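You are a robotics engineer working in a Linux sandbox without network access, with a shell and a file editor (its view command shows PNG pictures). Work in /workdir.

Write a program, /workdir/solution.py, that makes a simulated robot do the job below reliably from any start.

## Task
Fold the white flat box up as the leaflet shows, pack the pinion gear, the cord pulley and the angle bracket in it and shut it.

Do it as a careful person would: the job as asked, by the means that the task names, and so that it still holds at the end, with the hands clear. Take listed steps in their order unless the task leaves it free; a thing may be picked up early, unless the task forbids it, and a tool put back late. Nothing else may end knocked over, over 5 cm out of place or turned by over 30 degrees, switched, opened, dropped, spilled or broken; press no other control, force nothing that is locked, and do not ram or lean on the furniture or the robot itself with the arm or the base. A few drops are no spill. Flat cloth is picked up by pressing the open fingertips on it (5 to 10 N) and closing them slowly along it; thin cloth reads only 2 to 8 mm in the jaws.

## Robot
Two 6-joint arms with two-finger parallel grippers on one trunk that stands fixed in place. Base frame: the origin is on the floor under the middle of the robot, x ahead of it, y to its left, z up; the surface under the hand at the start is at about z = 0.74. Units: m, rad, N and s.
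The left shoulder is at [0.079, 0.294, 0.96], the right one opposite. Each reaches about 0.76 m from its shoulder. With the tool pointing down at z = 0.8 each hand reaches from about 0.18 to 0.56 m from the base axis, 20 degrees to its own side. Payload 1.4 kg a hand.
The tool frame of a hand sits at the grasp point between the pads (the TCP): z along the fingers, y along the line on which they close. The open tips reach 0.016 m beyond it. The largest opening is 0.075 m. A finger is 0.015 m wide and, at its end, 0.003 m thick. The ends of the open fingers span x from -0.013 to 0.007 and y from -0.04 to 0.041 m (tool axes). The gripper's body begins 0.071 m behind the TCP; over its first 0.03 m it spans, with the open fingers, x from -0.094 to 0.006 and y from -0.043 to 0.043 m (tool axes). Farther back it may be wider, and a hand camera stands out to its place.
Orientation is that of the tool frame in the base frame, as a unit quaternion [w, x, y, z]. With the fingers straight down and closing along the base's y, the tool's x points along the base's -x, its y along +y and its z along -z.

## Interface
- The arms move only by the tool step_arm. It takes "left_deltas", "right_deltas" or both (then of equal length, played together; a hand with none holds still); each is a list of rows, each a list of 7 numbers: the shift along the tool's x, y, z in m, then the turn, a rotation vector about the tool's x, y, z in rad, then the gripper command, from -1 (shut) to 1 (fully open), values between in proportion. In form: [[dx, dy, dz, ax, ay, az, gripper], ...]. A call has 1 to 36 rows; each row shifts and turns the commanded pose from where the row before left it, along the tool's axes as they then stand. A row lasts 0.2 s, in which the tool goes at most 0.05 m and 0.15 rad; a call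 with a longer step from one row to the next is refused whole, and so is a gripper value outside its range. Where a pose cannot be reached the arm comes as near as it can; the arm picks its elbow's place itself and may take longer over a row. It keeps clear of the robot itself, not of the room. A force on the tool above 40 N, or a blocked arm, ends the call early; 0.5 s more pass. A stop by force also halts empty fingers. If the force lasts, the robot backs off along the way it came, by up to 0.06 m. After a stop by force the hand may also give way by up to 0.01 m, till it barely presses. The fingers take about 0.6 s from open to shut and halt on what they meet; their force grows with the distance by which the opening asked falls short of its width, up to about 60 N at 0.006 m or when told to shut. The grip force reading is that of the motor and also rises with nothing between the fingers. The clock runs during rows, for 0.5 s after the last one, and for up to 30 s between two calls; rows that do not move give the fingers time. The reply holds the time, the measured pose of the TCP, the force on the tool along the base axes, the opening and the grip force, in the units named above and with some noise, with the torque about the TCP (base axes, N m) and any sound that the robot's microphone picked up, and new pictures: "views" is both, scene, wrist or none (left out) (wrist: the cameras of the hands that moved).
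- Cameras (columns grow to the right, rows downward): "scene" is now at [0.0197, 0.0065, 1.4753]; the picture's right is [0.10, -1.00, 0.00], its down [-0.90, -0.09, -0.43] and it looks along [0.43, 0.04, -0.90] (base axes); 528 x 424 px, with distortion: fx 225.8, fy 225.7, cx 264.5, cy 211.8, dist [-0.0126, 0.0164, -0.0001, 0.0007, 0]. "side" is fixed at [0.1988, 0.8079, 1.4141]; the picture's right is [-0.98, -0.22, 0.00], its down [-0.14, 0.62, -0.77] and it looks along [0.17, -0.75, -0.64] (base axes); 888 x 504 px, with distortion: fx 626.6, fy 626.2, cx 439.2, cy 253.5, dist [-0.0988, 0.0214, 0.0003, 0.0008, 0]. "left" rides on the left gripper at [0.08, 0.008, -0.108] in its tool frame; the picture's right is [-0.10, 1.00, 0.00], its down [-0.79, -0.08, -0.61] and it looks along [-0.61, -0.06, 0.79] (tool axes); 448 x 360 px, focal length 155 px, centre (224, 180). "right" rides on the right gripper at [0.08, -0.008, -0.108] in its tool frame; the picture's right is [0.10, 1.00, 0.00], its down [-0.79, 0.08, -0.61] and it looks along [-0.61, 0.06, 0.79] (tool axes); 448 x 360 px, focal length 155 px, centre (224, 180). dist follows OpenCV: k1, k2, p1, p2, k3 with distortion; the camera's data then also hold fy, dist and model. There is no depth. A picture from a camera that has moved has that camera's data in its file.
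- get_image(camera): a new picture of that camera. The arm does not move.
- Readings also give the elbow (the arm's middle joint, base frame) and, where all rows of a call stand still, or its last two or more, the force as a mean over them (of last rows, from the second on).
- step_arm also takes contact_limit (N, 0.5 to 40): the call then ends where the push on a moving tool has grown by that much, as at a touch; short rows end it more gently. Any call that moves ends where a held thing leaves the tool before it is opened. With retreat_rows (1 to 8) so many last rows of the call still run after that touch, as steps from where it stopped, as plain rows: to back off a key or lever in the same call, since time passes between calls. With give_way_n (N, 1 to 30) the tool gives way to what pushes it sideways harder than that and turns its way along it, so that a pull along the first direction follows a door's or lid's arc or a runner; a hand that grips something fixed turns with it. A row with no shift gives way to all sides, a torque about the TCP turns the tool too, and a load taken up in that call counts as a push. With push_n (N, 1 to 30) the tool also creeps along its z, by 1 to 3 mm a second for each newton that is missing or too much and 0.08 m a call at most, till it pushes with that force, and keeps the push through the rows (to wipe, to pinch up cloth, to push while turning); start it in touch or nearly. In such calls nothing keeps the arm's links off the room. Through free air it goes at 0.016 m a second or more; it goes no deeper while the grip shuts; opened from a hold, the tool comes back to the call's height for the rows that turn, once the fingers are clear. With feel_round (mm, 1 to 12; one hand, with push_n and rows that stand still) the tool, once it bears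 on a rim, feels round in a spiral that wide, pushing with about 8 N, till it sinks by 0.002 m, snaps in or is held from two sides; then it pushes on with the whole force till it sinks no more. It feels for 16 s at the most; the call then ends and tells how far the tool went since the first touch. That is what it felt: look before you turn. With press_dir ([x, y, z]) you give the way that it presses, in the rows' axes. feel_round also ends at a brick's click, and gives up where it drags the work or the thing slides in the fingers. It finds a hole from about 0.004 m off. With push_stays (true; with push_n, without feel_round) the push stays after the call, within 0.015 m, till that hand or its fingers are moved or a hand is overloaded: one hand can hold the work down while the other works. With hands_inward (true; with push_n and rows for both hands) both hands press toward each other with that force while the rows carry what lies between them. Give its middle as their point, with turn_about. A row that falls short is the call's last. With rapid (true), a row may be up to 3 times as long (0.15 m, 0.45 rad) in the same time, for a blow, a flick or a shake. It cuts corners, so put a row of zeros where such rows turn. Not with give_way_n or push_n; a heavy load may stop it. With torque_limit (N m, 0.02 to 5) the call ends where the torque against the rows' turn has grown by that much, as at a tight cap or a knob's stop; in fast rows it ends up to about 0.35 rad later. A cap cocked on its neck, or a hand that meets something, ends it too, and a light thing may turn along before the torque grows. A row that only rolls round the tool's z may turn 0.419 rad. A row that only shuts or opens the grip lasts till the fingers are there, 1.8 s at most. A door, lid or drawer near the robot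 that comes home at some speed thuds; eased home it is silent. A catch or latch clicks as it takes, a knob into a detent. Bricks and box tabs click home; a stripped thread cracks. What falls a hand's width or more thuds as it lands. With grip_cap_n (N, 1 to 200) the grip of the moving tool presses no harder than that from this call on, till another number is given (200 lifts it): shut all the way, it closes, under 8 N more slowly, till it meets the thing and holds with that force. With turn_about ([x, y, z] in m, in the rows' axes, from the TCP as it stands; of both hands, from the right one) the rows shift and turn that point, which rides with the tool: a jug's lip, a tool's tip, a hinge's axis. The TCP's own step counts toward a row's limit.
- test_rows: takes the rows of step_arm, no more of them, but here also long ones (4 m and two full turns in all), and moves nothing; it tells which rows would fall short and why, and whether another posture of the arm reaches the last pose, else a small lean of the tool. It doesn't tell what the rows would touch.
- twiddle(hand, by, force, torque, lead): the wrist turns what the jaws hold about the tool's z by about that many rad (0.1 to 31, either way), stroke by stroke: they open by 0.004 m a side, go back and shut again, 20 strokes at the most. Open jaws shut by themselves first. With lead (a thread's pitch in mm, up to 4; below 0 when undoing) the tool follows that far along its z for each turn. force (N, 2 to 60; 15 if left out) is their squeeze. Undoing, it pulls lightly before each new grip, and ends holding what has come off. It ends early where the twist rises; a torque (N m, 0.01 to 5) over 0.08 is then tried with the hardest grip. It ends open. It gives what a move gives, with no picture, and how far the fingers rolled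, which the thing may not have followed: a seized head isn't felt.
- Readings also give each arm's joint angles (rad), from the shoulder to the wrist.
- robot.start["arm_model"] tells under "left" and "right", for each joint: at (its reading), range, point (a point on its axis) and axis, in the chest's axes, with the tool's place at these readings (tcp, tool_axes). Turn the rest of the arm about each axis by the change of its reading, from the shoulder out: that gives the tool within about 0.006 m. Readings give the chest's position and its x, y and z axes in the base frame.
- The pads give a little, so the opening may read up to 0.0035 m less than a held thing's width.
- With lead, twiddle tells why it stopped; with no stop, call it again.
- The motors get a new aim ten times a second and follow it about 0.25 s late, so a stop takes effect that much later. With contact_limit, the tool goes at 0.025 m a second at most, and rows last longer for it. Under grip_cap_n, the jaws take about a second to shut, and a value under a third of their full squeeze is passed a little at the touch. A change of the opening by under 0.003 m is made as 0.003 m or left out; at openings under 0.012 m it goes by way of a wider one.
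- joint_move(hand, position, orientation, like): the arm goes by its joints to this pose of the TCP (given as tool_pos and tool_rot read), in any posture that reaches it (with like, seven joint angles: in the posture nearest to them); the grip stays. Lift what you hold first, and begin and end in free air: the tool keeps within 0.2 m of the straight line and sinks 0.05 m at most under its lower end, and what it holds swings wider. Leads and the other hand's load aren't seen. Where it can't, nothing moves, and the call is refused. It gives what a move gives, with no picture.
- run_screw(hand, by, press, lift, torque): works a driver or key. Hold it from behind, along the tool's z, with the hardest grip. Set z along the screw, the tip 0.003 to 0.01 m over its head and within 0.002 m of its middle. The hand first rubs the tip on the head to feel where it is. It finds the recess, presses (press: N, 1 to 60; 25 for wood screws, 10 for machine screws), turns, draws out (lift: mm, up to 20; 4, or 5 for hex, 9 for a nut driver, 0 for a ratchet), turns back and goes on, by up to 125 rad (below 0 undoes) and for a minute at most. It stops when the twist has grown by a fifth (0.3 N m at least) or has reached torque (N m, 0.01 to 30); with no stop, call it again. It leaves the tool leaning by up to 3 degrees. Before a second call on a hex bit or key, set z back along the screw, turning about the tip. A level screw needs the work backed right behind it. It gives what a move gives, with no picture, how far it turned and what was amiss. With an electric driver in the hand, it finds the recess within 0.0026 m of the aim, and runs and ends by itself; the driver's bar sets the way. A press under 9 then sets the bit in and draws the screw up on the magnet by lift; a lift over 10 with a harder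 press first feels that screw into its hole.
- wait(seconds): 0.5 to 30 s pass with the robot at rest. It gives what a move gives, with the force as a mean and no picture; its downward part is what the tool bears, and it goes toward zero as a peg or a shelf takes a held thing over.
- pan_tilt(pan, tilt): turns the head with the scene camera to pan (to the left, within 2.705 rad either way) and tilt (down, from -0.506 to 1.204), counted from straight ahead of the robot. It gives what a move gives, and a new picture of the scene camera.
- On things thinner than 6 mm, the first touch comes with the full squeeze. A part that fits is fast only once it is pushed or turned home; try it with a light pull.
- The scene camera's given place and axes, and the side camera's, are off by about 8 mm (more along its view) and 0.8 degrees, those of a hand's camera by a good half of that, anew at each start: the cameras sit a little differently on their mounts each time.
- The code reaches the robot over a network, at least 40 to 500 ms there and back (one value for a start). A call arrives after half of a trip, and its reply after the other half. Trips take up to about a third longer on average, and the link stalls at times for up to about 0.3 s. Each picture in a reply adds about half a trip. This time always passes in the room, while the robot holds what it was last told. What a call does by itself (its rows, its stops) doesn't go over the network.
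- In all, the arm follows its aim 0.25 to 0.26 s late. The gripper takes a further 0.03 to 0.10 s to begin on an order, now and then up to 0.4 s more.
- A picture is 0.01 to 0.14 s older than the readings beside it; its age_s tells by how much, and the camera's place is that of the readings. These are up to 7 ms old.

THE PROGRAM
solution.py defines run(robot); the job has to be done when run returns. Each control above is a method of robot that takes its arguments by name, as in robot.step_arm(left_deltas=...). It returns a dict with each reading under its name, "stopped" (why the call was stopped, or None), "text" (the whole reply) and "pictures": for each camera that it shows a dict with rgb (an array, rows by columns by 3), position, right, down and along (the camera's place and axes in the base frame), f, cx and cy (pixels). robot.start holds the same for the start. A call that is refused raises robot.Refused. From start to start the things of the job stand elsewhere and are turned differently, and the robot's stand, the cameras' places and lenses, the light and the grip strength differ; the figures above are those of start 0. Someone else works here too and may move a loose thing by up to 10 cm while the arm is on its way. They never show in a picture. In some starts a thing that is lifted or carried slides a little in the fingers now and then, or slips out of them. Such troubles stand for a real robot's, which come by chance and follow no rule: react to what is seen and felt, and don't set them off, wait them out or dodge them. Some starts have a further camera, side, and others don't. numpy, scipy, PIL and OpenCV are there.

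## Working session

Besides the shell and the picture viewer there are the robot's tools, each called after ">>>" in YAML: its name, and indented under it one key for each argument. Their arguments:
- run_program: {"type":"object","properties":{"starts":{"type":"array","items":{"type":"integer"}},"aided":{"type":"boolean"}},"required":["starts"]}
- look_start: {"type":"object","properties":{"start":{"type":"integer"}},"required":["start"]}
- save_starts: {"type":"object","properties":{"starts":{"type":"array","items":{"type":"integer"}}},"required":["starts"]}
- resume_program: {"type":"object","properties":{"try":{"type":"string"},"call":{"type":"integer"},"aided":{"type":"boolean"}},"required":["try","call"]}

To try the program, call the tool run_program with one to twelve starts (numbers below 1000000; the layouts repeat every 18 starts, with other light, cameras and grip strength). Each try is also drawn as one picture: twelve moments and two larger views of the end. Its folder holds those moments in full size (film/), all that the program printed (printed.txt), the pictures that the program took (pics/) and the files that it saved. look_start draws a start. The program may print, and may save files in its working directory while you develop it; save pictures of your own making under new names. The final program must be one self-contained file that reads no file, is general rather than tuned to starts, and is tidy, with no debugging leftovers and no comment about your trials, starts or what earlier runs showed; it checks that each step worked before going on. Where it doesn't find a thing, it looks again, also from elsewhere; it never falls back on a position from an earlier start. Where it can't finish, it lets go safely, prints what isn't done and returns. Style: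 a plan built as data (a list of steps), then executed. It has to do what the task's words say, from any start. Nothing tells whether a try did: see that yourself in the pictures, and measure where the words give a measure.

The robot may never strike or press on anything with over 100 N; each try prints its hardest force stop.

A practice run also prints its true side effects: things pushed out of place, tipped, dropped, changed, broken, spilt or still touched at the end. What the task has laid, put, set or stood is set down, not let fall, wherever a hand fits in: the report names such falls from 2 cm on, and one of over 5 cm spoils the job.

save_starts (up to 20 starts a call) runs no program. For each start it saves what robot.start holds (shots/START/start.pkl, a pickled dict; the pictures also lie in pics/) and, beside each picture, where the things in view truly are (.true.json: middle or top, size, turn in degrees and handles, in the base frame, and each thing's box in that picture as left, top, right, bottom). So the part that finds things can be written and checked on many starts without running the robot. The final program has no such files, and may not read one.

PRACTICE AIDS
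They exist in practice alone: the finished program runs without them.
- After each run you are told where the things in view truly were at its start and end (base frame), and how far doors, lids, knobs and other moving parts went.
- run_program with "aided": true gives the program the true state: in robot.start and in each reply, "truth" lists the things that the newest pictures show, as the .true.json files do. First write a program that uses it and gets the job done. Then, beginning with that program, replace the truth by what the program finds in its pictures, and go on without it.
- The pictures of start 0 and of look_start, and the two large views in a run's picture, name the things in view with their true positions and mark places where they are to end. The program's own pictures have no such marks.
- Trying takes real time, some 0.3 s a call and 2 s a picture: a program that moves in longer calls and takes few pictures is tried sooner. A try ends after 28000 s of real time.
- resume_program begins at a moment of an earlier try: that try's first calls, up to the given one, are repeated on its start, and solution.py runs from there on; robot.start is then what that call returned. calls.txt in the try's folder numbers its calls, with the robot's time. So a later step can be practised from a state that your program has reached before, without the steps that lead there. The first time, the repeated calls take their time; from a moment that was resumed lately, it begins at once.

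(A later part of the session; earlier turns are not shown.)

```bash
cd /workdir; cat src/f_job.py src/g_parts.py
```

```text
# ---------------------------------------------------------------- the robot at the box

FACING = (0.352, 0.0, SQUARE)
SIDEWAYS = (0.37, -0.03, 0.0)
CARD = 3
PLATFORM = np.array(block((0.1, 0.13, 0.16), np.arange(-0.5, 0.5, 0.01), np.arange(0.77, 0.891, 0.015)))
LOOKOUTS = [(0.36, 0.16, 0), (0.3, 0.15, 70), (0.42, 0.38, -30)]
SIGHTS = [((20, 30, 113), upright(30)), ((75, 30, 76), upright(0, 35)), ((50, 0, 75), upright(80, 0, -20)),
          ((30, 40, 64), upright(20, 0, 5)), ((60, 20, 74), upright(10, 15, -10))]


def home(hand):
    return Aim([0.3, -0.29 * SIGN[hand], 0.93], about_z(SQUARE) @ upright(), free=True)


class Job(Rig):
    """The arms, with what is known of the box and the parts and of what the hands hold."""

    def __init__(self, robot):
        super().__init__(robot)
        self.eye = Tracker(self)
        self.parts = {}
        self.picked = None
        self.clasped = None

    def at(self, place, axes, grip, force=(0, 0, 0), spot=TIP, side=1, pose=None, **more):
        """An aim given in the box frame; side -1 mirrors it to the box's left half."""
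        origin, frame = box_frame(self.eye.pose if pose is None else pose)
        frame, mirror = frame * [side, 1, 1], np.array([1, side, 1])
        return Aim(origin + frame @ place * MM, frame @ axes * mirror, grip * MM, frame @ force, spot * mirror, **more)

    def on(self, panel, angles, place, axes, *rest, **more):
        """An aim given on the flat blank and carried along with a panel."""
        turn, shift = fold(panel, angles)
        return self.at(turn @ place + shift, turn @ axes, *rest, **more)

    def in_box(self, point):
        origin, frame = box_frame(self.eye.pose)
        return (point - origin) @ frame / MM

    def tipped(self, aim, v, degrees):
        """An aim carried round a line on the table that runs along u; positive lifts the lid's end."""
        origin, frame = box_frame(self.eye.pose)
        pivot, turn = origin + frame[:, 1] * v * MM, rotation(frame[:, 0] * math.radians(degrees))
        return aim.but(place=pivot + turn @ (aim.place - pivot), axes=turn @ aim.axes)

    def rise(self, hand, height=0.075):
        aim = self.arms[hand].aim
        return aim.eased(UP * max(0, TABLE + height - aim.place[2]))

    def over(self, hand, aim, height=0.075):
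        """Up from where the hand is, and across to above an aim."""
        return [self.rise(hand, height), aim.eased(UP * max(0, TABLE + height - aim.place[2])).but(free=True)]

    def away(self, *hands):
        ways = {hand: [self.rise(hand), home(hand)] for hand in hands or HANDS
                if norm(self.arms[hand].aim.place - home(hand).place) > 0.02}
        if ways:
            self.work(ways, speed=0.03)

    def glance(self, camera, slid=0.003, rough=False):
        """Fits the box, which may have slid by so much, to a new picture; returns whether it was there."""
        self.eye.loosen(slid)
        return self.eye.follow(camera, *self.eye.view(camera), rough)

    def look(self, camera, slid=0.003, rough=False):
        if not self.glance(camera, slid, rough) and not self.glance('scene', slid, rough):
            raise Trouble('the box is not as it should be')

    def stands(self, hinge, least):
        """Whether a hinge has been seen to stand at this angle or more."""
        return self.eye.angle(hinge) >= least and self.eye.spread(hinge) < 7

    def check(self, hinge, least):
        if not self.stands(hinge, least):
            raise Trouble(f'the {hinge} stands at {self.eye.angle(hinge):.0f} degrees')

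    def check_grip(self, hand, thing, least=1, most=4.5):
        if not least <= self.arms[hand].width / MM <= most:
            raise Trouble(f'the {hand} hand does not have the {thing}')

    def vantages(self):
        """Cameras to search with, round after round; the hands go elsewhere between the rounds."""
        self.away()
        yield 'scene', *HANDS
        for x, y, face in LOOKOUTS:
            self.move({hand: Aim([x, -y * SIGN[hand], 0.95], about_z(SQUARE + face * SIGN[hand]) @ upright(), free=True)
                       for hand in HANDS})
            yield 'scene', *HANDS


def find_box(job):
    for cameras in job.vantages():
        for camera in cameras:
            if job.eye.locate(camera, *job.eye.view(camera), range(-180, 180, 6), (0.37, 0), 0.24):
                return
    raise Trouble('the box is not to be seen')


def find_box_again(job, slid):
    """Looks for the box from the head, near where it should be and then anywhere."""
    job.away()
    job.eye.loosen(slid)
    view, picture = job.eye.view('scene')
    x, y, yaw = job.eye.pose
    if not (job.eye.follow('scene', view, picture, needed=0.75)
            or job.eye.locate('scene', view, picture, yaw + np.arange(-60, 61, 6), (x, y), 0.14)):
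        find_box(job)


def calibrate(job, sights):
    """Learns each arm's errors from pictures of the blank, which must lie still meanwhile."""
    eye = job.eye
    x, y, _ = eye.pose
    stand = (np.clip(x, 0.33, 0.36), np.clip(y, -0.07, 0.07), SQUARE)
    known, seen = (eye.state.copy(), eye.doubt.copy()), dict.fromkeys(HANDS, 0)
    for hand in HANDS:
        for place, axes in sights:
            job.move({hand: job.at(place, axes, OPEN / MM, side=SIGN[hand], pose=stand, free=True),
                      OTHER[hand]: home(OTHER[hand])}, rest=2)
            view, picture = eye.view(hand)
            eye.sight_fingertips(hand, view)
            seen[hand] += eye.follow(hand, view, picture)
    job.away()
    if min(seen.values()) < len(sights) - 1 or not job.glance('scene', 0):
        eye.adopt(*known)
        raise Trouble('the pictures of the blank do not agree')


# ---------------------------------------------------------------- moving the box

def pivot_of(pose):
    """The point on the table about which the box is turned."""
    return np.array(pose[:2]) + 0.048 * about_z(pose[2])[:2, 1]


def azimuth(hand, x, y):
    return math.degrees(math.atan2(y + 0.3 * SIGN[hand], x - 0.06))


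def drag(job, goal):
    """Slides the flat blank toward a pose under two fingertips, which go farther since they slip."""
    def aim(hand, share, height=CARD):
        turn = 1.15 * np.clip(wrap(goal[2] - start[2]), -40, 40) * (share - 0.5)
        middle = pivot_of(start) + 1.15 * share * (pivot_of(goal) - pivot_of(start))
        x, y = middle - 0.08 * SIGN[hand] * about_z(turn)[:2, 1]
        outward = about_z(azimuth(hand, x, y))
        tilt = np.interp(math.hypot(x - 0.06, y + 0.3 * SIGN[hand]), [0.42, 0.56], [0, 32])
        axes = about_z(SQUARE + turn) @ upright(0, 4 * SIGN[hand], np.interp(x, [0.27, 0.33], [14, 0]))
        return Aim([x, y, TABLE + height * MM], outward @ about_y(-tilt) @ outward.T @ axes, 0)

    start = job.eye.pose
    job.move({hand: job.over(hand, aim(hand, 0), 0.06) for hand in HANDS})
    job.look('right')
    start = job.eye.pose
    job.work({hand: [aim(hand, 0, 10), aim(hand, 0).but(force=-7 * UP)] for hand in HANDS})
    ways = {}
    for hand in HANDS:
        job.eye.feel(hand, CARD * MM)
        way = aim(hand, 1).place - aim(hand, 0).place
        force = 2.2 * way / (norm(way) + 0.003) - 4 * UP
        ways[hand] = [aim(hand, share).but(force=force) for share in np.linspace(0, 1, 5)]
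        ways[hand] += [None, aim(hand, 1).but(force=-3 * UP)]
    job.work(ways, speed=0.014)
    yaw = start[2] + np.clip(wrap(goal[2] - start[2]), -40, 40)
    job.eye.expect_at((*(pivot_of(goal) - pivot_of((0, 0, yaw))), yaw))
    find_box_again(job, 0.012)


def side_pinch(job, hand, v, grip=0, u=106, pose=None):
    """The jaws astride a standing side, v mm from its middle."""
    toward = np.sign(v)
    axes = pointing((-cos(25), toward * sin(25), 0), (0, toward, 0))
    return job.on('right side', {'right side': 91}, (u, abs(v), 0), axes, grip, side=SIGN[hand], pose=pose)


def take_side(job, hand, v):
    job.move({hand: [job.rise(hand), side_pinch(job, hand, v, 32, 150).but(free=True)]})
    job.look(hand)
    job.move({hand: side_pinch(job, hand, v, 32)})
    job.work({hand: [side_pinch(job, hand, v, 12), side_pinch(job, hand, v), None]}, rest=2)
    job.check_grip(hand, f'{hand} side')


def carry(job, goal):
    """Slides the box to a pose by its right side."""
    job.away('left')
    take_side(job, 'right', 15)
    start = job.eye.pose
    turn, poses = wrap(goal[2] - start[2]), []
    for share in np.linspace(0, 1, 7)[1:]:
        yaw, bow = start[2] + turn * share, [0.015 * sin(180 * share) * abs(turn) / 90, 0]
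        middle = pivot_of(start) + (pivot_of(goal) - pivot_of(start)) * share - bow
        poses.append((*(middle - pivot_of((0, 0, yaw))), yaw))
    job.work({'right': [side_pinch(job, 'right', 15, pose=pose) for pose in poses]}, turn=0.1, rest=2)
    job.eye.expect_at(goal)
    job.work({'right': [side_pinch(job, 'right', 15, 25), None, side_pinch(job, 'right', 15, 25, 150)]})
    job.look('right')


def bring(job, goal, near, turned):
    """Moves the box until it lies within so many m and degrees of a pose."""
    for _ in range(7):
        pose = job.eye.pose
        if norm(pose[:2] - goal[:2]) < near and abs(wrap(pose[2] - goal[2])) < turned:
            return
        if job.eye.angle('right side') > 60:
            carry(job, goal)
        else:
            drag(job, goal)
    raise Trouble('the box does not come to its place')


def hold(job, hand, place, axes, push, side=1, rough=False):
    """Pins the box to the table with shut fingertips; returns the aim that does so."""
    def aim(height, force=(0, 0, 0)):
        return job.at((*place, CARD + height), axes, 0, force, side=side)

    job.work({hand: job.over(hand, aim(0))})
    job.look(hand, 0.008, rough)
    job.work({hand: [aim(8), aim(0, -push * UP)]})
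    job.eye.feel(hand, CARD * MM)
    return job.arms[hand].aim


def braced(held, aims, share):
    """The holding hand's aims, pushing back against a share of what the other hand pushes."""
    return [held.but(force=held.force - share * aim.force * [1, 1, 0]) for aim in aims]


# ---------------------------------------------------------------- handling the parts

WAITING_SPOTS = [(0.32, 0.36), (0.42, 0.36), (0.37, 0.44), (0.5, 0.39)]
PACKED_SPOTS = {'pinion gear': (-52, 14), 'cord pulley': (-10, -10), 'angle bracket': (39, 18)}
CARRYING = 0.049


@dataclass
class Grasp:
    """A hand astride a part of a given width; its fingers flare toward face and lean that way by pitch."""
    hand: str
    x: float
    y: float
    face: float
    pitch: float
    width: float

    def aim(self, height=0.0, play=None):
        """The aim at a height above the table, with the jaws shut or so much wider than the part."""
        back = 0.007 * math.tan(math.radians(self.pitch))
        place = [self.x - back * cos(self.face), self.y - back * sin(self.face),
                 TABLE + height + 0.002 + 0.004 * abs(sin(self.pitch))]
        return Aim(place, about_z(SQUARE + self.face) @ upright(0, 0, self.pitch), self.width + play if play else 0)

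    def possible(self, job, obstacles, play):
        low, high = self.aim(0, play), self.aim(CARRYING, play)
        return (min(job.arms[self.hand].solve(aim)[1] for aim in (low, high)) > 0.1
                and low.clearance(PLATFORM) > 0.022 and low.clearance(obstacles) > 0.003)


def survey(job, names):
    """Looks for parts from one place after another until each has been seen well."""
    found = {}
    for cameras in job.vantages():
        for camera in cameras:
            view, _ = job.eye.view(camera)
            for name in PARTS:
                seen = find_part(name, view)
                if seen and (name not in found or seen.match > found[name].match):
                    found[name] = seen
        if all(name in found and found[name].match > 0.7 for name in names):
            break
    job.parts = found
    for name in names:
        if name not in found:
            raise Trouble(f'the {name} is not to be seen')


def other_parts(job, name):
    return [np.array([seen.x, seen.y, TABLE]) for other, seen in job.parts.items() if other != name]


def obstacles_for(job, name):
    """Points on the other parts and on what stands up of the box."""
    edges = job.eye.shape().edges()[0]
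    return np.vstack([edges[edges[:, 2] > TABLE + 0.008]]
                     + [place + np.array(disc(22, 22)) * MM for place in other_parts(job, name)])


def choose_grasp(job, name, pitches, last=None):
    """The handiest grasp that the part's place allows, preferring one like the last."""
    part, (x, y, yaw, _), options = PARTS[name], job.parts[name], []
    for hand in HANDS:
        if part.is_round:
            grips = [(x, y, face, part.width) for face in range(-90, 91, 15)]
        else:
            grips = [(x - 0.008 * cos(yaw), y - 0.008 * sin(yaw), wrap(yaw + turn), part.width) for turn in (0, 180)]
            grips += [(x, y, wrap(yaw + turn), 0.0415) for turn in (90, 270)]
        for *place, face, width in grips:
            for pitch in pitches:
                cost = abs(pitch) + 0.15 * abs(face - azimuth(hand, x, y) / 2) + 25 * (width != part.width)
                cost += 60 * (y * SIGN[hand] > 0)
                if last and (last.hand, last.pitch) == (hand, pitch) and abs(face - last.face) < 14:
                    cost -= 15
                options.append((cost, Grasp(hand, *place, face, pitch, width)))
    obstacles = obstacles_for(job, name)
    options.sort(key=lambda option: option[0])
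    return next((grasp for _, grasp in options if grasp.possible(job, obstacles, 0.022)), None)


def pick(job, name, pitches):
    """Looks at a part from just above it until it lies as expected, and takes it."""
    grasp = choose_grasp(job, name, pitches)
    for _ in range(4):
        if not grasp:
            raise Trouble(f'there is no way to take the {name}')
        hand = grasp.hand
        job.away(OTHER[hand])
        job.move({hand: job.over(hand, grasp.aim(0, 0.03), 0.085) + [grasp.aim(CARRYING, 0.03)]})
        seen = find_part(name, job.eye.view(hand)[0])
        if not seen or seen.match < 0.5:
            raise Trouble(f'the {name} is no longer there')
        job.parts[name] = seen
        last, grasp = grasp, choose_grasp(job, name, pitches, grasp)
        if (grasp and (grasp.hand, grasp.pitch) == (hand, last.pitch) and abs(grasp.face - last.face) < 25
                and math.hypot(grasp.x - last.x, grasp.y - last.y) < 0.02):
            break
    else:
        raise Trouble(f'the {name} does not keep still')
    job.move({hand: [grasp.aim(0.03, 0.022), grasp.aim(0, 0.022)]}, speed=0.02, rest=2)
    job.shut_jaws(hand, 20)
    job.check_grip(hand, name, 15, 50)
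    job.picked = replace(grasp, width=job.arms[hand].width)
    return job.picked


def carry_over(job, name, start, goal, height):
    """Lifts a part and takes it, level, to above its goal."""
    def between(share):
        x, y, face = (a + (b - a) * share for a, b in ((start.x, goal.x), (start.y, goal.y), (start.face, goal.face)))
        return replace(start, x=x, y=y, face=face).aim(height)

    job.work({start.hand: [between(share) for share in np.linspace(0, 1, 4)]}, turn=0.1)
    job.check_grip(start.hand, name, start.width / MM - 6, 50)


def set_down(job, grasp, floor=0.0):
    """Sets the held part on the table, or on a floor above it, and lifts the hand off."""
    hand = grasp.hand
    job.work({hand: [grasp.aim(floor + 0.012), grasp.aim(floor).but(force=-3 * UP)]}, speed=0.015)
    job.picked = None
    job.work({hand: [grasp.aim(floor, 0.012), None, grasp.aim(0.06, 0.012)]}, cap=200)


def is_packed(job, name):
    u, v, _ = job.in_box(np.array([*job.parts[name][:2], TABLE]))
    return abs(u) < 70 and -42 < v < 48


def park(job, name, anyway=False):
    """Sets a part aside where neither the blank nor the hands will sweep over it."""
    if name not in job.parts:
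        survey(job, [name])
    if 0.29 < job.parts[name].x < 0.48 and abs(job.parts[name].y) > 0.32 and not anyway:
        return
    grasp = pick(job, name, (0, 12, -12, 24, -24, 35, -35))
    taken = np.vstack([job.eye.shape().edges()[0], *other_parts(job, name)])[:, :2]
    goals = (replace(grasp, x=x, y=-y * SIGN[grasp.hand], face=face)
             for room in (0.08, 0.055) for x, y in WAITING_SPOTS for face in (0, 45, -45, 90, -90)
             if norm(taken - [x, -y * SIGN[grasp.hand]], axis=1).min() > room)
    obstacles = obstacles_for(job, name)
    goal = next((goal for goal in goals if goal.possible(job, obstacles, 0.012)), None)
    if not goal:
        raise Trouble(f'there is no room for the {name}')
    carry_over(job, name, grasp, goal, CARRYING if job.eye.angle('right side') > 20 else 0.034)
    set_down(job, goal)
    seen = find_part(name, job.eye.view(goal.hand)[0])
    if not seen or math.hypot(seen.x - goal.x, seen.y - goal.y) > 0.035:
        raise Trouble(f'the {name} is not where it was set')
    job.parts[name] = seen


def packed_spot(job, name, grasp):
    """The grasp that sets a part in the box, as near to its own spot as the others leave room for."""
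    origin, frame = box_frame(job.eye.pose)
    spots = [PACKED_SPOTS[name]] + [(u, v) for u in range(-56, 45, 4) for v in range(-14, 23, 4)]
    others, obstacles = other_parts(job, name), obstacles_for(job, name)
    for room in (0.045, 0.041):
        for spot in sorted(spots, key=lambda spot: math.dist(spot, PACKED_SPOTS[name])):
            place = origin + frame[:, :2] @ spot * MM
            goal = replace(grasp, x=place[0], y=place[1], face=wrap(job.eye.pose[2]))
            if (all(norm(place - other) > room for other in others)
                    and goal.aim(CARD * MM, 0.012).clearance(obstacles) > room - 0.044):
                return goal
    raise Trouble(f'there is no room for the {name} in the box')


def pack(job, name):
    if name not in job.parts:
        survey(job, [name])
    if is_packed(job, name):
        return
    bring(job, SIDEWAYS, 0.04, 20)
    if not choose_grasp(job, name, (0,)):
        park(job, name, anyway=True)
    grasp = pick(job, name, (0,))
    carry_over(job, name, grasp, packed_spot(job, name, grasp), CARRYING)
    job.look(grasp.hand)
    set_down(job, packed_spot(job, name, grasp), CARD * MM)
    job.parts.pop(name)
    seen = find_part(name, job.eye.view(grasp.hand)[0])
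    if seen:
        job.parts[name] = seen
    if not seen or not is_packed(job, name):
        raise Trouble(f'the {name} is not in the box')
```

```bash
cd /workdir; cat src/h_tray.py src/i_lid.py
```

```text
# ---------------------------------------------------------------- folding the sides and ears

def bite(job, hand):
    """Starts a side's crease: one fingertip presses the base while the other pad lifts the side's edge."""
    def aim(lean, grip, span, push, height=CARD):
        return job.at((u, -30, height), upright(0, lean), grip, -push * UP, finger(span / 2), SIGN[hand])

    side = f'{hand} side'
    flat = job.eye.angle(side) < 6
    u = 74 if flat else 55
    gap = 86.5 + 37.5 * cos(job.eye.angle(side)) - u
    wide, lean = min(75, gap + 11), math.degrees(CARD / gap) + 0.7 if flat else 0
    job.away(OTHER[hand])
    job.move({hand: job.over(hand, aim(lean, wide, wide, 0), 0.04)})
    job.look(hand)
    job.work({hand: [aim(lean, wide, wide, 0, 9), aim(lean, wide, wide, 20)]})
    job.eye.feel(hand, CARD * MM)
    job.eye.expect({side: 18}, 14)
    job.work({hand: aim(lean, 0, gap, 20)}, cap=18, rest=3)
    job.work({hand: aim(-33, 0, gap - 6, 20)}, turn=0.12 if flat else 0.055, rest=0)
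    wide = min(75, gap + 8)
    job.work({hand: [aim(-33, wide, wide, 8), aim(-15, wide, wide, 0, 35)]}, cap=200, turn=0.12)
    job.look(hand, 0.006)


def stand_side(job, hand):
    """Pushes a side well past upright with a fingertip and holds it there, so that it springs back upright."""
    def arc(angle, push, gap=0, down=0):
        out, across = np.array([cos(angle), 0, sin(angle)]), np.array([-sin(angle), 0, cos(angle)])
        slope = max(angle, 38)
        place = [86.5 + gap, 0, HALF_CARD] + 37.5 * out - 1.5 * across - 9 * np.array([cos(slope), 0, sin(slope)])
        return job.at(place, upright(0, 90 - min(slope, 64)), 28, push * across - down * UP, finger(-14), SIGN[hand])

    side, other = f'{hand} side', OTHER[hand]
    if job.stands(side, 82):
        return
    bring(job, FACING, 0.03, 8)
    for _ in range(5):
        if not job.stands(side, 14):
            bite(job, hand)
    job.check(side, 14)
    first = job.eye.angle(side)
    job.move({hand: job.over(hand, arc(first, 0, 18), 0.04) + [arc(first, 0, 18)]})
    held = hold(job, other, (18, 0), upright(10, 38), 20, SIGN[other])
    job.look(hand)
    job.eye.expect({side: 86, f'{hand} back ear': -10, f'{hand} front ear': -10}, 10)
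    way = [arc(first, 0, 2), arc(first + 8, 2.5), arc(max(first + 15, 42), 4.6)]
    way += [arc(angle, 5.5) for angle in (60, 78, 95, 112, 130) if angle > first + 15]
    way += [arc(141, 6), arc(143, 6, down=8)]
    job.work({hand: way, other: braced(held, way, 0.45)}, speed=0.012)
    job.wait(12)
    way = [arc(135, 4), arc(115, 1), arc(90, 0), arc(76, 0)]
    job.work({hand: way + [way[-1].moved(0.04 * UP)], other: braced(held, way, 0.45)})
    job.look(hand, 0.005)
    job.away()
    job.check(side, 78)


def fold_ear(job, hand, end):
    """Pinches an ear, rolls it well past square and lets it go at a right angle to its side."""
    def aim(angle, grip=0, side=80, u=104.5):
        angles = {'right side': side, f'right {end} ear': angle}
        return job.on(f'right {end} ear', angles, (u, toward * 86.5, 0), axes, grip, side=SIGN[hand])

    def astride(lead, height=0.0):
        """The open jaws round the ear, already turned ahead by lead where the wrist needs that."""
        angle, side = job.eye.angle(ear), job.eye.angle(f'{hand} side')
        return aim(angle, 30 + 0.3 * lead, side).moved(height * UP, axes=aim(angle + lead, 0, min(side, 79)).axes)

    ear, toward = f'{hand} {end} ear', 1 if end == 'back' else -1
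    axes = pointing((-cos(12), toward * sin(12), 0), (0, toward, 0))
    lead = next((lead for lead in range(0, 60, 2) if job.arms[hand].solve(astride(lead, 0.046))[1] > 0.08
                 and astride(lead).clearance(PLATFORM) > 0.019), 60)
    job.move({hand: [job.rise(hand), astride(lead, 0.046).but(free=True)]})
    job.look(hand)
    first = job.eye.angle(ear) + lead
    job.move({hand: astride(lead)})
    job.work({hand: [astride(lead).but(grip=0.012), aim(first, 0, min(job.eye.angle(f'{hand} side'), 79)), None]}, rest=2)
    job.check_grip(hand, ear)
    job.eye.expect({ear: 86}, 10)
    job.eye.expect({f'{hand} side': 87}, 5)
    way = job.arms[hand].reachable([aim(angle) for angle in (*np.linspace(first, 120, 5)[1:], *range(122, 152, 2))])
    job.work({hand: way[:4] + way[-1:]}, turn=0.135, rest=2)
    job.wait(10)
    job.work({hand: [aim(120), aim(103, 0, 86), aim(90, 0, 91), aim(90, 22, 91), None, aim(90, 22, 91, 150)]}, turn=0.13)
    job.look(hand, 0.005)
    job.check(ear, 77)


def fold_ears(job, hand):
    other = OTHER[hand]
    bring(job, FACING, 0.008, 3)
    hold(job, other, (55, 140), upright(10, 35), 10, SIGN[other])
    for end in ('back', 'front'):
        if not job.stands(f'{hand} {end} ear', 80):
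            fold_ear(job, hand, end)
    job.away()


# ---------------------------------------------------------------- rolling the front
#
# The box lies sideways, its front to the robot's right. The right hand works on the front,
# its fingers closing along v: the near one is outside the box, the far one toward the lid.

def outward(angle):
    """The way that a front panel points when it is folded up by an angle."""
    return np.array([0, -cos(angle), sin(angle)])


def inward(angle):
    """The way that such a panel is pushed to fold it farther."""
    return np.array([0, sin(angle), cos(angle)])


def near_finger(job, place, lean, grip, force=(0, 0, 0)):
    return job.at(place, upright(-90, lean), grip, force, finger(-grip / 2))


def sweep(job, held, aim, stages, share):
    """Pushes a panel round its crease, learning stage by stage how stiff that is; returns the stiffness."""
    stiffness = 1
    for stage in stages:
        way = [aim(angle, stiffness * push) for angle, push in stage]
        job.work({'right': way, 'left': braced(held, way, share)}, speed=0.012)
        lag = (way[-1].place - job.arms['right'].true_place()) @ unit(way[-1].force)
        stiffness *= 1 + np.clip(150 * lag / stage[-1][1], -0.18, 0.18)
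    return stiffness


def get_under_front(job):
    """Tips the box up by its left side and lowers the front's edge onto the right hand's near finger."""
    def low(v, height=4):
        return near_finger(job, (-48, v, height), 52, 42)

    def side(tilt, *more):
        return job.tipped(side_pinch(job, 'left', -25, *more), 244, -tilt)

    job.move({'right': job.over('right', low(-156), 0.05) + [low(-156, 12)]})
    take_side(job, 'left', -25)
    job.work({'left': side(3.6), 'right': low(-156)})
    job.work({'right': low(-125)}, speed=0.015)
    job.work({'left': [side(1.8), side(1.8, 25), None, side(1.8, 25, 160)]})


def crease_front(job):
    """Breaks the crease at the top of the front wall, then the one at its foot."""
    def arc(angle, push):
        place = [-48, -100, HALF_CARD] + 40 * outward(angle) - 1.5 * inward(angle) - 11 * outward(max(angle, 38))
        return near_finger(job, place, 90 - np.clip(angle, 38, 55), 18 if angle < 40 else 12, push * inward(angle))

    def pinch(wall, top, grip=0, push=0, v=-121):
        return job.on('inner wall', {'front wall': wall, 'wall top': top}, (-48, v, 0),
                      pointing((0, 1, 0), (1, 0, 0)), grip, push * inward(wall))

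    if job.stands('front wall', 16) and job.stands('wall top', 45):
        return
    bring(job, SIDEWAYS, 0.025, 6)
    get_under_front(job)
    held = hold(job, 'left', (3, -78), upright(-90, -42), 23, rough=True)
    job.eye.expect({'wall top': 12, 'inner wall': 7}, 6)
    job.look('left')
    job.eye.expect({'front wall': 22, 'wall top': 56}, 10)
    job.eye.expect({'inner wall': 2}, 3)
    job.work({'right': near_finger(job, (-48, -125, 4), 52, 22)})
    sweep(job, held, arc, [[(20, 3), (42, 5.4)], [(60, 6.6), (75, 6.8)], [(90, 6.8), (102, 6.8)]], 0.15)
    job.wait(6)
    job.work({'right': [arc(85, 3.5), arc(64, 0.5), pinch(0, 66, 14), pinch(0, 66), None], 'left': held}, speed=0.015, rest=2)
    job.check_grip('right', 'inner wall')
    job.work({'left': [held.eased(), held.eased(box_frame(job.eye.pose)[1] @ [0, 0.04, 0.05])]})
    pin_base(job)
    way = job.arms['right'].reachable([pinch(wall, 66 - wall / 8, 0, min(3, wall / 8)) for wall in range(8, 53, 4)])
    job.work({'right': way[:-1:4] + way[-1:]}, turn=0.1, rest=5)
    job.check_grip('right', 'inner wall')
    job.work({'right': [pinch(27, 62), pinch(27, 62, 28), None, pinch(27, 62, 28, v=-160)]}, turn=0.12)
    job.look('right')


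def pin_base(job):
    def aim(height, push):
        return job.at((-8, 32, CARD + height), upright(-90, -35), 0, -push * UP)

    if not job.arms['left'].aim.force.any():
        job.work({'left': job.over('left', aim(0, 0)) + [aim(8, 0), aim(0, 20)]})
        job.eye.feel('left', CARD * MM)
    return job.arms['left'].aim


def roll_front(job):
    """Stands the front wall up with the near finger, then folds the inner wall down with the far one."""
    def arc(angle, push, back=0):
        gap = 1.5 + 8 * math.tan(math.radians(max(0, 40 - angle)))
        place = [-5, -62.5, HALF_CARD] + min(32, 39 - angle / 8) * outward(angle) - gap * inward(angle) + back * outward(40)
        return near_finger(job, place, 50, 64, push * inward(angle))

    def astride(height, lean, grip, push, down):
        return near_finger(job, (-5, -63.5, height), lean, grip, (0, push, -down))

    if not job.arms['left'].aim.force.any():
        bring(job, SIDEWAYS, 0.03, 8)
    held, first = pin_base(job), np.clip(job.eye.angle('front wall'), 19, 50)
    job.move({'right': [job.rise('right', 0.1), arc(first - 10, 0, 50).but(free=True)]})
    job.look('right')
    job.clicks = 0
    job.eye.expect({'front wall': 89, 'wall top': 82, 'inner wall': 96}, 7)
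    job.eye.expect({f'{half} {panel}': 89 for half in HANDS for panel in ('side', 'front ear')}, 3)
    stages = [[(first - 10, 0), (first + 5, 1.5), (max(45, first + 7), 4.2), (58, 5.5)], [(74, 6.3), (85, 6.5)]]
    stiffness = sweep(job, held, arc, stages, 0.4)
    job.work({'right': [astride(27, 55, 50, 6.2 * stiffness, 0), astride(27, 55, 37, 5.5 * stiffness, 0)]}, speed=0.012)
    for stage in ((28, 38, 34, 1.5, 7), (28, 25, 31, -1.5, 12), (26, 8, 29, -1, 11),
                  (22, 0, 26, 0, 9), (20, 0, 17, 0, 6), (20, 0, 6, 0, 5)):
        job.work({'right': astride(*stage), 'left': held}, speed=0.012, rest=2)
    frame = box_frame(job.eye.pose)[1]
    job.work({'left': [held.eased(), held.eased(frame @ [0, 0.03, 0.05]), held.eased(frame @ [0, 0.09, 0.05])]})
    pry(job)
    job.look('right', 0.008)
    job.check('front wall', 80)


def pry(job):
    """Rocks the jaws over the front wall's top, so that the far fingertip brings the tabs to their slots."""
    def aim(lean, grip):
        return job.at((u, v, 40.4), upright(-90, -lean), grip, -12 * UP, finger(-grip / 2) - [0, 0, (40.4 - z) * MM])

    u, v, z = job.in_box(job.arms['right'].true_place())
    for lean in (8, 16, 24):
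        grip = (7.5 + (40.4 - z) * sin(lean)) / cos(lean)
        job.work({'right': aim(lean, grip)}, rest=2)
    loose = aim(5, 26).eased(box_frame(job.eye.pose)[1] @ [0, -0.004, 0])
    job.work({'right': [aim(24, grip + 12), None, loose, loose.moved(0.05 * UP)]})


def seat_tabs(job):
    """Presses on top of the rolled front until both tabs have clicked into their slots."""
    def aim(u, height, push=0):
        return job.at((u, -59, height), upright(0), 0, -push * UP)

    for u in (0, 47, -47):
        job.work({'right': job.over('right', aim(u, 41), 0.08)})
        job.look('right')
        job.work({'right': [aim(u, 47), aim(u, 41, 22), None, aim(u, 41), aim(u, 90)]})
        if job.clicks >= 2:
            break
    job.eye.expect({'front wall': 89, 'wall top': 88, 'inner wall': 91}, 1 if job.clicks >= 2 else 8)
    job.look('right')
    job.check('front wall', 84)
    job.away()


# ---------------------------------------------------------------- folding the lid
#
# The right hand clasps the rolled front and turns the box so that the left one can work.
# The lid's swing is the sum of the back wall's and the lid's own angle: 180 is shut.

def lid_angles(swing, bend, **flaps):
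    back = min(swing - bend * min(1, swing / 50), 88)
    return {'back wall': back, 'lid': swing - back, **{name.replace('_', ' '): angle for name, angle in flaps.items()}}


def lid_swing(job):
    return job.eye.angle('back wall') + job.eye.angle('lid')


def rim(job, grip=0, down=3, height=19):
    return job.at((0, -59.3, height), upright(-90), grip, -down * UP, pose=job.clasped)


def clasp(job, goal):
    """Takes the box by its rolled front, if the right hand does not have it yet, and slides it to a pose."""
    if job.clasped is None:
        job.move({'right': job.over('right', rim(job, 30), 0.08)})
        job.look('right')
        job.clasped = job.eye.pose
        job.move({'right': rim(job, 30, 0)})
        job.work({'right': [rim(job, 16, 0), rim(job, 0, 0), rim(job)]}, rest=2)
    job.check_grip('right', 'rolled front', 6.5, 11)
    job.clasped = goal
    job.eye.expect_at(goal, 0.006)
    job.work({'right': rim(job, down=2), 'left': home('left')}, turn=0.1, rest=2)
    job.look('scene', 0)


def raise_back(job):
    """Tips the box to get a fingertip under the lid, and swings lid and back wall up past upright."""
    def under(swing, push=0, below=0, v=222):
        turn, shift = fold('lid', lid_angles(swing, 9))
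        axes = upright(-90, np.interp(swing, [30, 90], [-57, -40]))
        return job.at(turn @ [0, v, -HALF_CARD - below] + shift, axes, 0, push * turn[:, 2], finger(-2.5))

    if job.stands('back wall', 35):
        return
    clasp(job, SIDEWAYS)
    job.eye.expect({'back wall': 44}, 14)
    job.eye.expect({'lid': 4}, 3)
    job.work({'right': job.tipped(rim(job, down=2), -64, 10),
              'left': job.over('left', under(0, 0, -12, 268), 0.06) + [under(0, 0, -12, 268)]}, turn=0.06)
    job.work({'left': under(0, 0, -12, 224)})
    job.work({'right': job.tipped(rim(job, down=6), -64, -1), 'left': under(18, 1)})
    job.work({'left': [under(swing, 1.3) for swing in (35, 50, 65, 80, 95, 108)]}, rest=3)
    job.wait(4)
    job.work({'left': [under(85, 0.5), under(62), under(45), under(45, v=290), home('left')], 'right': rim(job)})
    job.eye.expect({f'{half} back ear': 88 for half in HANDS}, 3)
    job.look('scene')
    job.check('back wall', 33)


def take_flap(job, aim, flap, first, wide, back):
    """Brings the left hand's jaws round a flap of the lid and pinches it."""
    job.move({'left': aim(first, wide, back).but(free=True)})
    job.look('left')
    job.move({'left': aim(first, wide)})
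    job.work({'left': [aim(first, 13), aim(first), None]}, rest=2)
    job.check_grip('left', flap)


def fold_wing(job, half, slant, pose):
    """Rolls a wing nearly flat against the lid and holds it, so that it springs back square."""
    def aim(angle, grip=0, back=0):
        angles = {'back wall': job.eye.angle('back wall'), 'lid': job.eye.angle('lid'), wing: angle}
        return job.on(wing, angles, [k * 102, 184, 0] - back * axes[:, 2], axes, grip)

    wing, k = f'{half} lid wing', SIGN[half]
    axes = pointing((-k * sin(slant), -cos(slant), 0), (k * cos(slant), -sin(slant), 0))
    if job.stands(wing, 85):
        return
    clasp(job, pose)
    first = max(15, job.eye.angle(wing))
    take_flap(job, aim, wing, first, 36, 50)
    job.eye.expect({wing: 91}, 12)
    way = job.arms['left'].reachable([aim(angle) for angle in (*np.linspace(first, 135, 5)[1:], *range(140, 157, 2))])
    job.work({'left': way[:4] + way[-1:]}, turn=0.135, rest=2)
    job.wait(10)
    job.work({'left': [aim(125), aim(96), aim(96, 24), None, aim(96, 24, 55)]}, turn=0.135)
    job.look('left')
    job.check(wing, 80)


def fold_flap(job, pose):
    """Creases the lid's front flap only part of the way: its spring is what keeps the lid shut."""
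    def aim(angle, grip=0, back=0, sink=0):
        angles = {'back wall': job.eye.angle('back wall') - sink, 'lid': job.eye.angle('lid'), 'lid flap': angle}
        return job.on('lid flap', angles, (-0.4 * back, 229 + 0.9 * back, 0), axes, grip)

    axes = pointing((sin(60), -cos(60), 0), (cos(60), sin(60), 0))
    if job.stands('lid flap', 46):
        return
    clasp(job, pose)
    first = max(5, job.eye.angle('lid flap'))
    take_flap(job, aim, 'lid flap', first, 44, 35)
    job.eye.expect({'lid flap': 54}, 12)
    job.work({'left': [aim(max(first, 35)), aim(70, sink=3), aim(107, sink=8)]}, turn=0.135, rest=3)
    job.work({'left': [aim(80, sink=3), aim(58), aim(58, 30), None, aim(58, 30, 35)]}, turn=0.135)
    job.look('left')
    job.check('lid flap', 42)


# ---------------------------------------------------------------- shutting the lid

class Closing:
    """The two hands' aims while the lid is shut.

    The left hand's open jaws sit astride the box's rear corner: one fingertip on the lid, the
    other backing the rear wall. The right hand holds the front, then guides the flap in.
    """

    def __init__(self, job):
        self.job, self.pose, self.bend = job, job.eye.pose, job.eye.angle('lid')

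    def outside(self, panel, v, swing):
        turn, shift = fold(panel, lid_angles(swing, self.bend))
        return turn @ [0, v, -HALF_CARD] + shift

    def corner(self, swing, ahead=0, down=0, back=0, low=0):
        """The left hand at a swing of the lid; low is the share of its push that acts at the lower finger."""
        v, upper = 100 + np.interp(swing, [122, 159], [30, 55]), max(swing, 104)
        span = self.outside('lid', v, upper) - self.outside('back wall', 88, upper)
        slope = max(math.degrees(math.atan2(-span[1], span[2])), np.interp(swing, [60, 104], [25, 0]))
        axes = upright(-90, slope - 90)
        return self.job.at(self.outside('lid', v, swing) - back * axes[:, 2], axes, norm(span), (0, -ahead, -down),
                           finger(-norm(span) / 2), pose=self.pose, lever=-low * span[2] * MM * UP)

    def hook(self, lean, push):
        """The right hand's jaws loosely over the front, leaning out of the lid's way."""
        grip = np.interp(lean, [0, 30], [14, 20])
        return self.job.at((0, -64, np.interp(lean, [15, 58], [20, 28])), upright(-90, lean), grip, (0, push, 0),
                           finger(-grip / 2), pose=self.job.clasped)

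    def horn(self, v, height, push=0, down=0):
        """The right hand as a shoehorn: the flap slides down the back of its far finger."""
        return self.job.at((0, v, height), upright(-90, 14), 6, (0, push, -down), finger(5.5))

    def lid_height(self):
        return self.job.in_box(self.job.arms['left'].true_place())[2]


def lower_lid(job, hands):
    """Swings the lid down until its wings are inside the sides and its flap is just over the front."""
    first = lid_swing(job)
    job.move({'left': [hands.corner(first, back=130).moved(0.02 * UP, free=True), hands.corner(first, back=60)]})
    job.look('left')
    hands.pose = job.eye.pose
    job.move({'left': hands.corner(first, back=10)})
    job.eye.expect({'back wall': 90}, 3)
    job.eye.expect({'lid': 69, 'lid flap': job.eye.angle('lid flap')}, 6)
    stages = [(max(swing, first + 5), ahead, down)
              for swing, ahead, down in ((0, 1, 0), (78, 2.8, 0.5), (90, 4, 1.4), (98, 6.5, 3), (106, 8, 4.5))]
    job.work({'left': [hands.corner(*stage) for stage in stages],
              'right': [rim(job).but(force=hands.hook(0, 0.8 * stage[1]).force - 2 * UP) for stage in stages]}, rest=2)
    job.work({'right': [hands.hook(0, 7), hands.hook(15, 7.5), hands.hook(35, 7.5), hands.hook(58, 7.5)]}, turn=0.1)
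    for stages in ([(122, 8, 5.5)], [(140, 5.5, 5.3), (152, 3.5, 4.9), (157, 1.8, 4.5), (157, 1, 4.3)]):
        job.work({'left': [hands.corner(*stage) for stage in stages],
                  'right': [hands.hook(58, stage[1] - 0.6) for stage in stages]}, rest=2)
    hook = hands.hook(58, 0)
    job.clasped = None
    job.work({'right': [hook.moved(0.002 * UP - 0.035 * hook.axes[:, 2]), hands.horn(-95, 56), hands.horn(-80, 56)]}, turn=0.13)


def tuck_flap(job, hands):
    """Bends the flap back behind the front and presses the lid down; returns whether the flap went in."""
    def both(*stages):
        job.work({'left': [hands.corner(swing, ahead, down, low=0.6 * min(1, horn[2] / 4)) for swing, ahead, down, horn in stages],
                  'right': [hands.horn(*stage[3]) for stage in stages]}, speed=0.012, rest=2)

    job.look('right', 0.005)
    high = hands.lid_height()
    both((159, 1.2, 4.4, (-72, 56, 0.3)), (159, 1.8, 4.6, (-66, 51, 2, 0.3)), (159, 2.8, 4.8, (-59, 47, 3.5, 0.3)),
         (160, 4.3, 5.5, (-49, 44.5, 5.3)))
    for stage in ((164, 4.3, 9, (-51, 43.5, 5.3)), (167, 4.5, 13, (-52, 43, 5.3)), (168, 5, 18, (-52, 43, 5)),
                  (169, 4.5, 23, (-53, 43, 4))):
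        if hands.lid_height() > high - 6:
            both(stage)
    job.work({'left': hands.corner(171, 1.5, 9), 'right': [hands.horn(-60, 46), hands.horn(-85, 56)]})
    return hands.lid_height() < high - 13


def shut_lid(job, pose):
    clasp(job, pose)
    hands = Closing(job)
    lower_lid(job, hands)
    for _ in range(3):
        if tuck_flap(job, hands):
            break
        job.work({'left': [hands.corner(150, 1, 2), hands.corner(157, 1, 4.3)], 'right': hands.horn(-80, 56)}, rest=3)
    else:
        raise Trouble('the flap does not go in')
    job.work({'left': hands.corner(181, 1.5, 20)}, rest=3)
    job.wait(5)
    shut, frame = hands.corner(180), box_frame(hands.pose)[1]
    job.work({'left': [shut, shut.moved(frame @ [0, 0.008, 0.01]), shut.moved(frame @ [0, 0.02, 0.05])]})
    job.wait(3)
    job.eye.expect({'back wall': 87, 'lid flap': 85}, 3)
    job.eye.expect({'lid': 92}, 10)
    job.look('right', 0.005)
    job.away()
    if lid_swing(job) < 173:
        raise Trouble('the lid does not stay shut')
```

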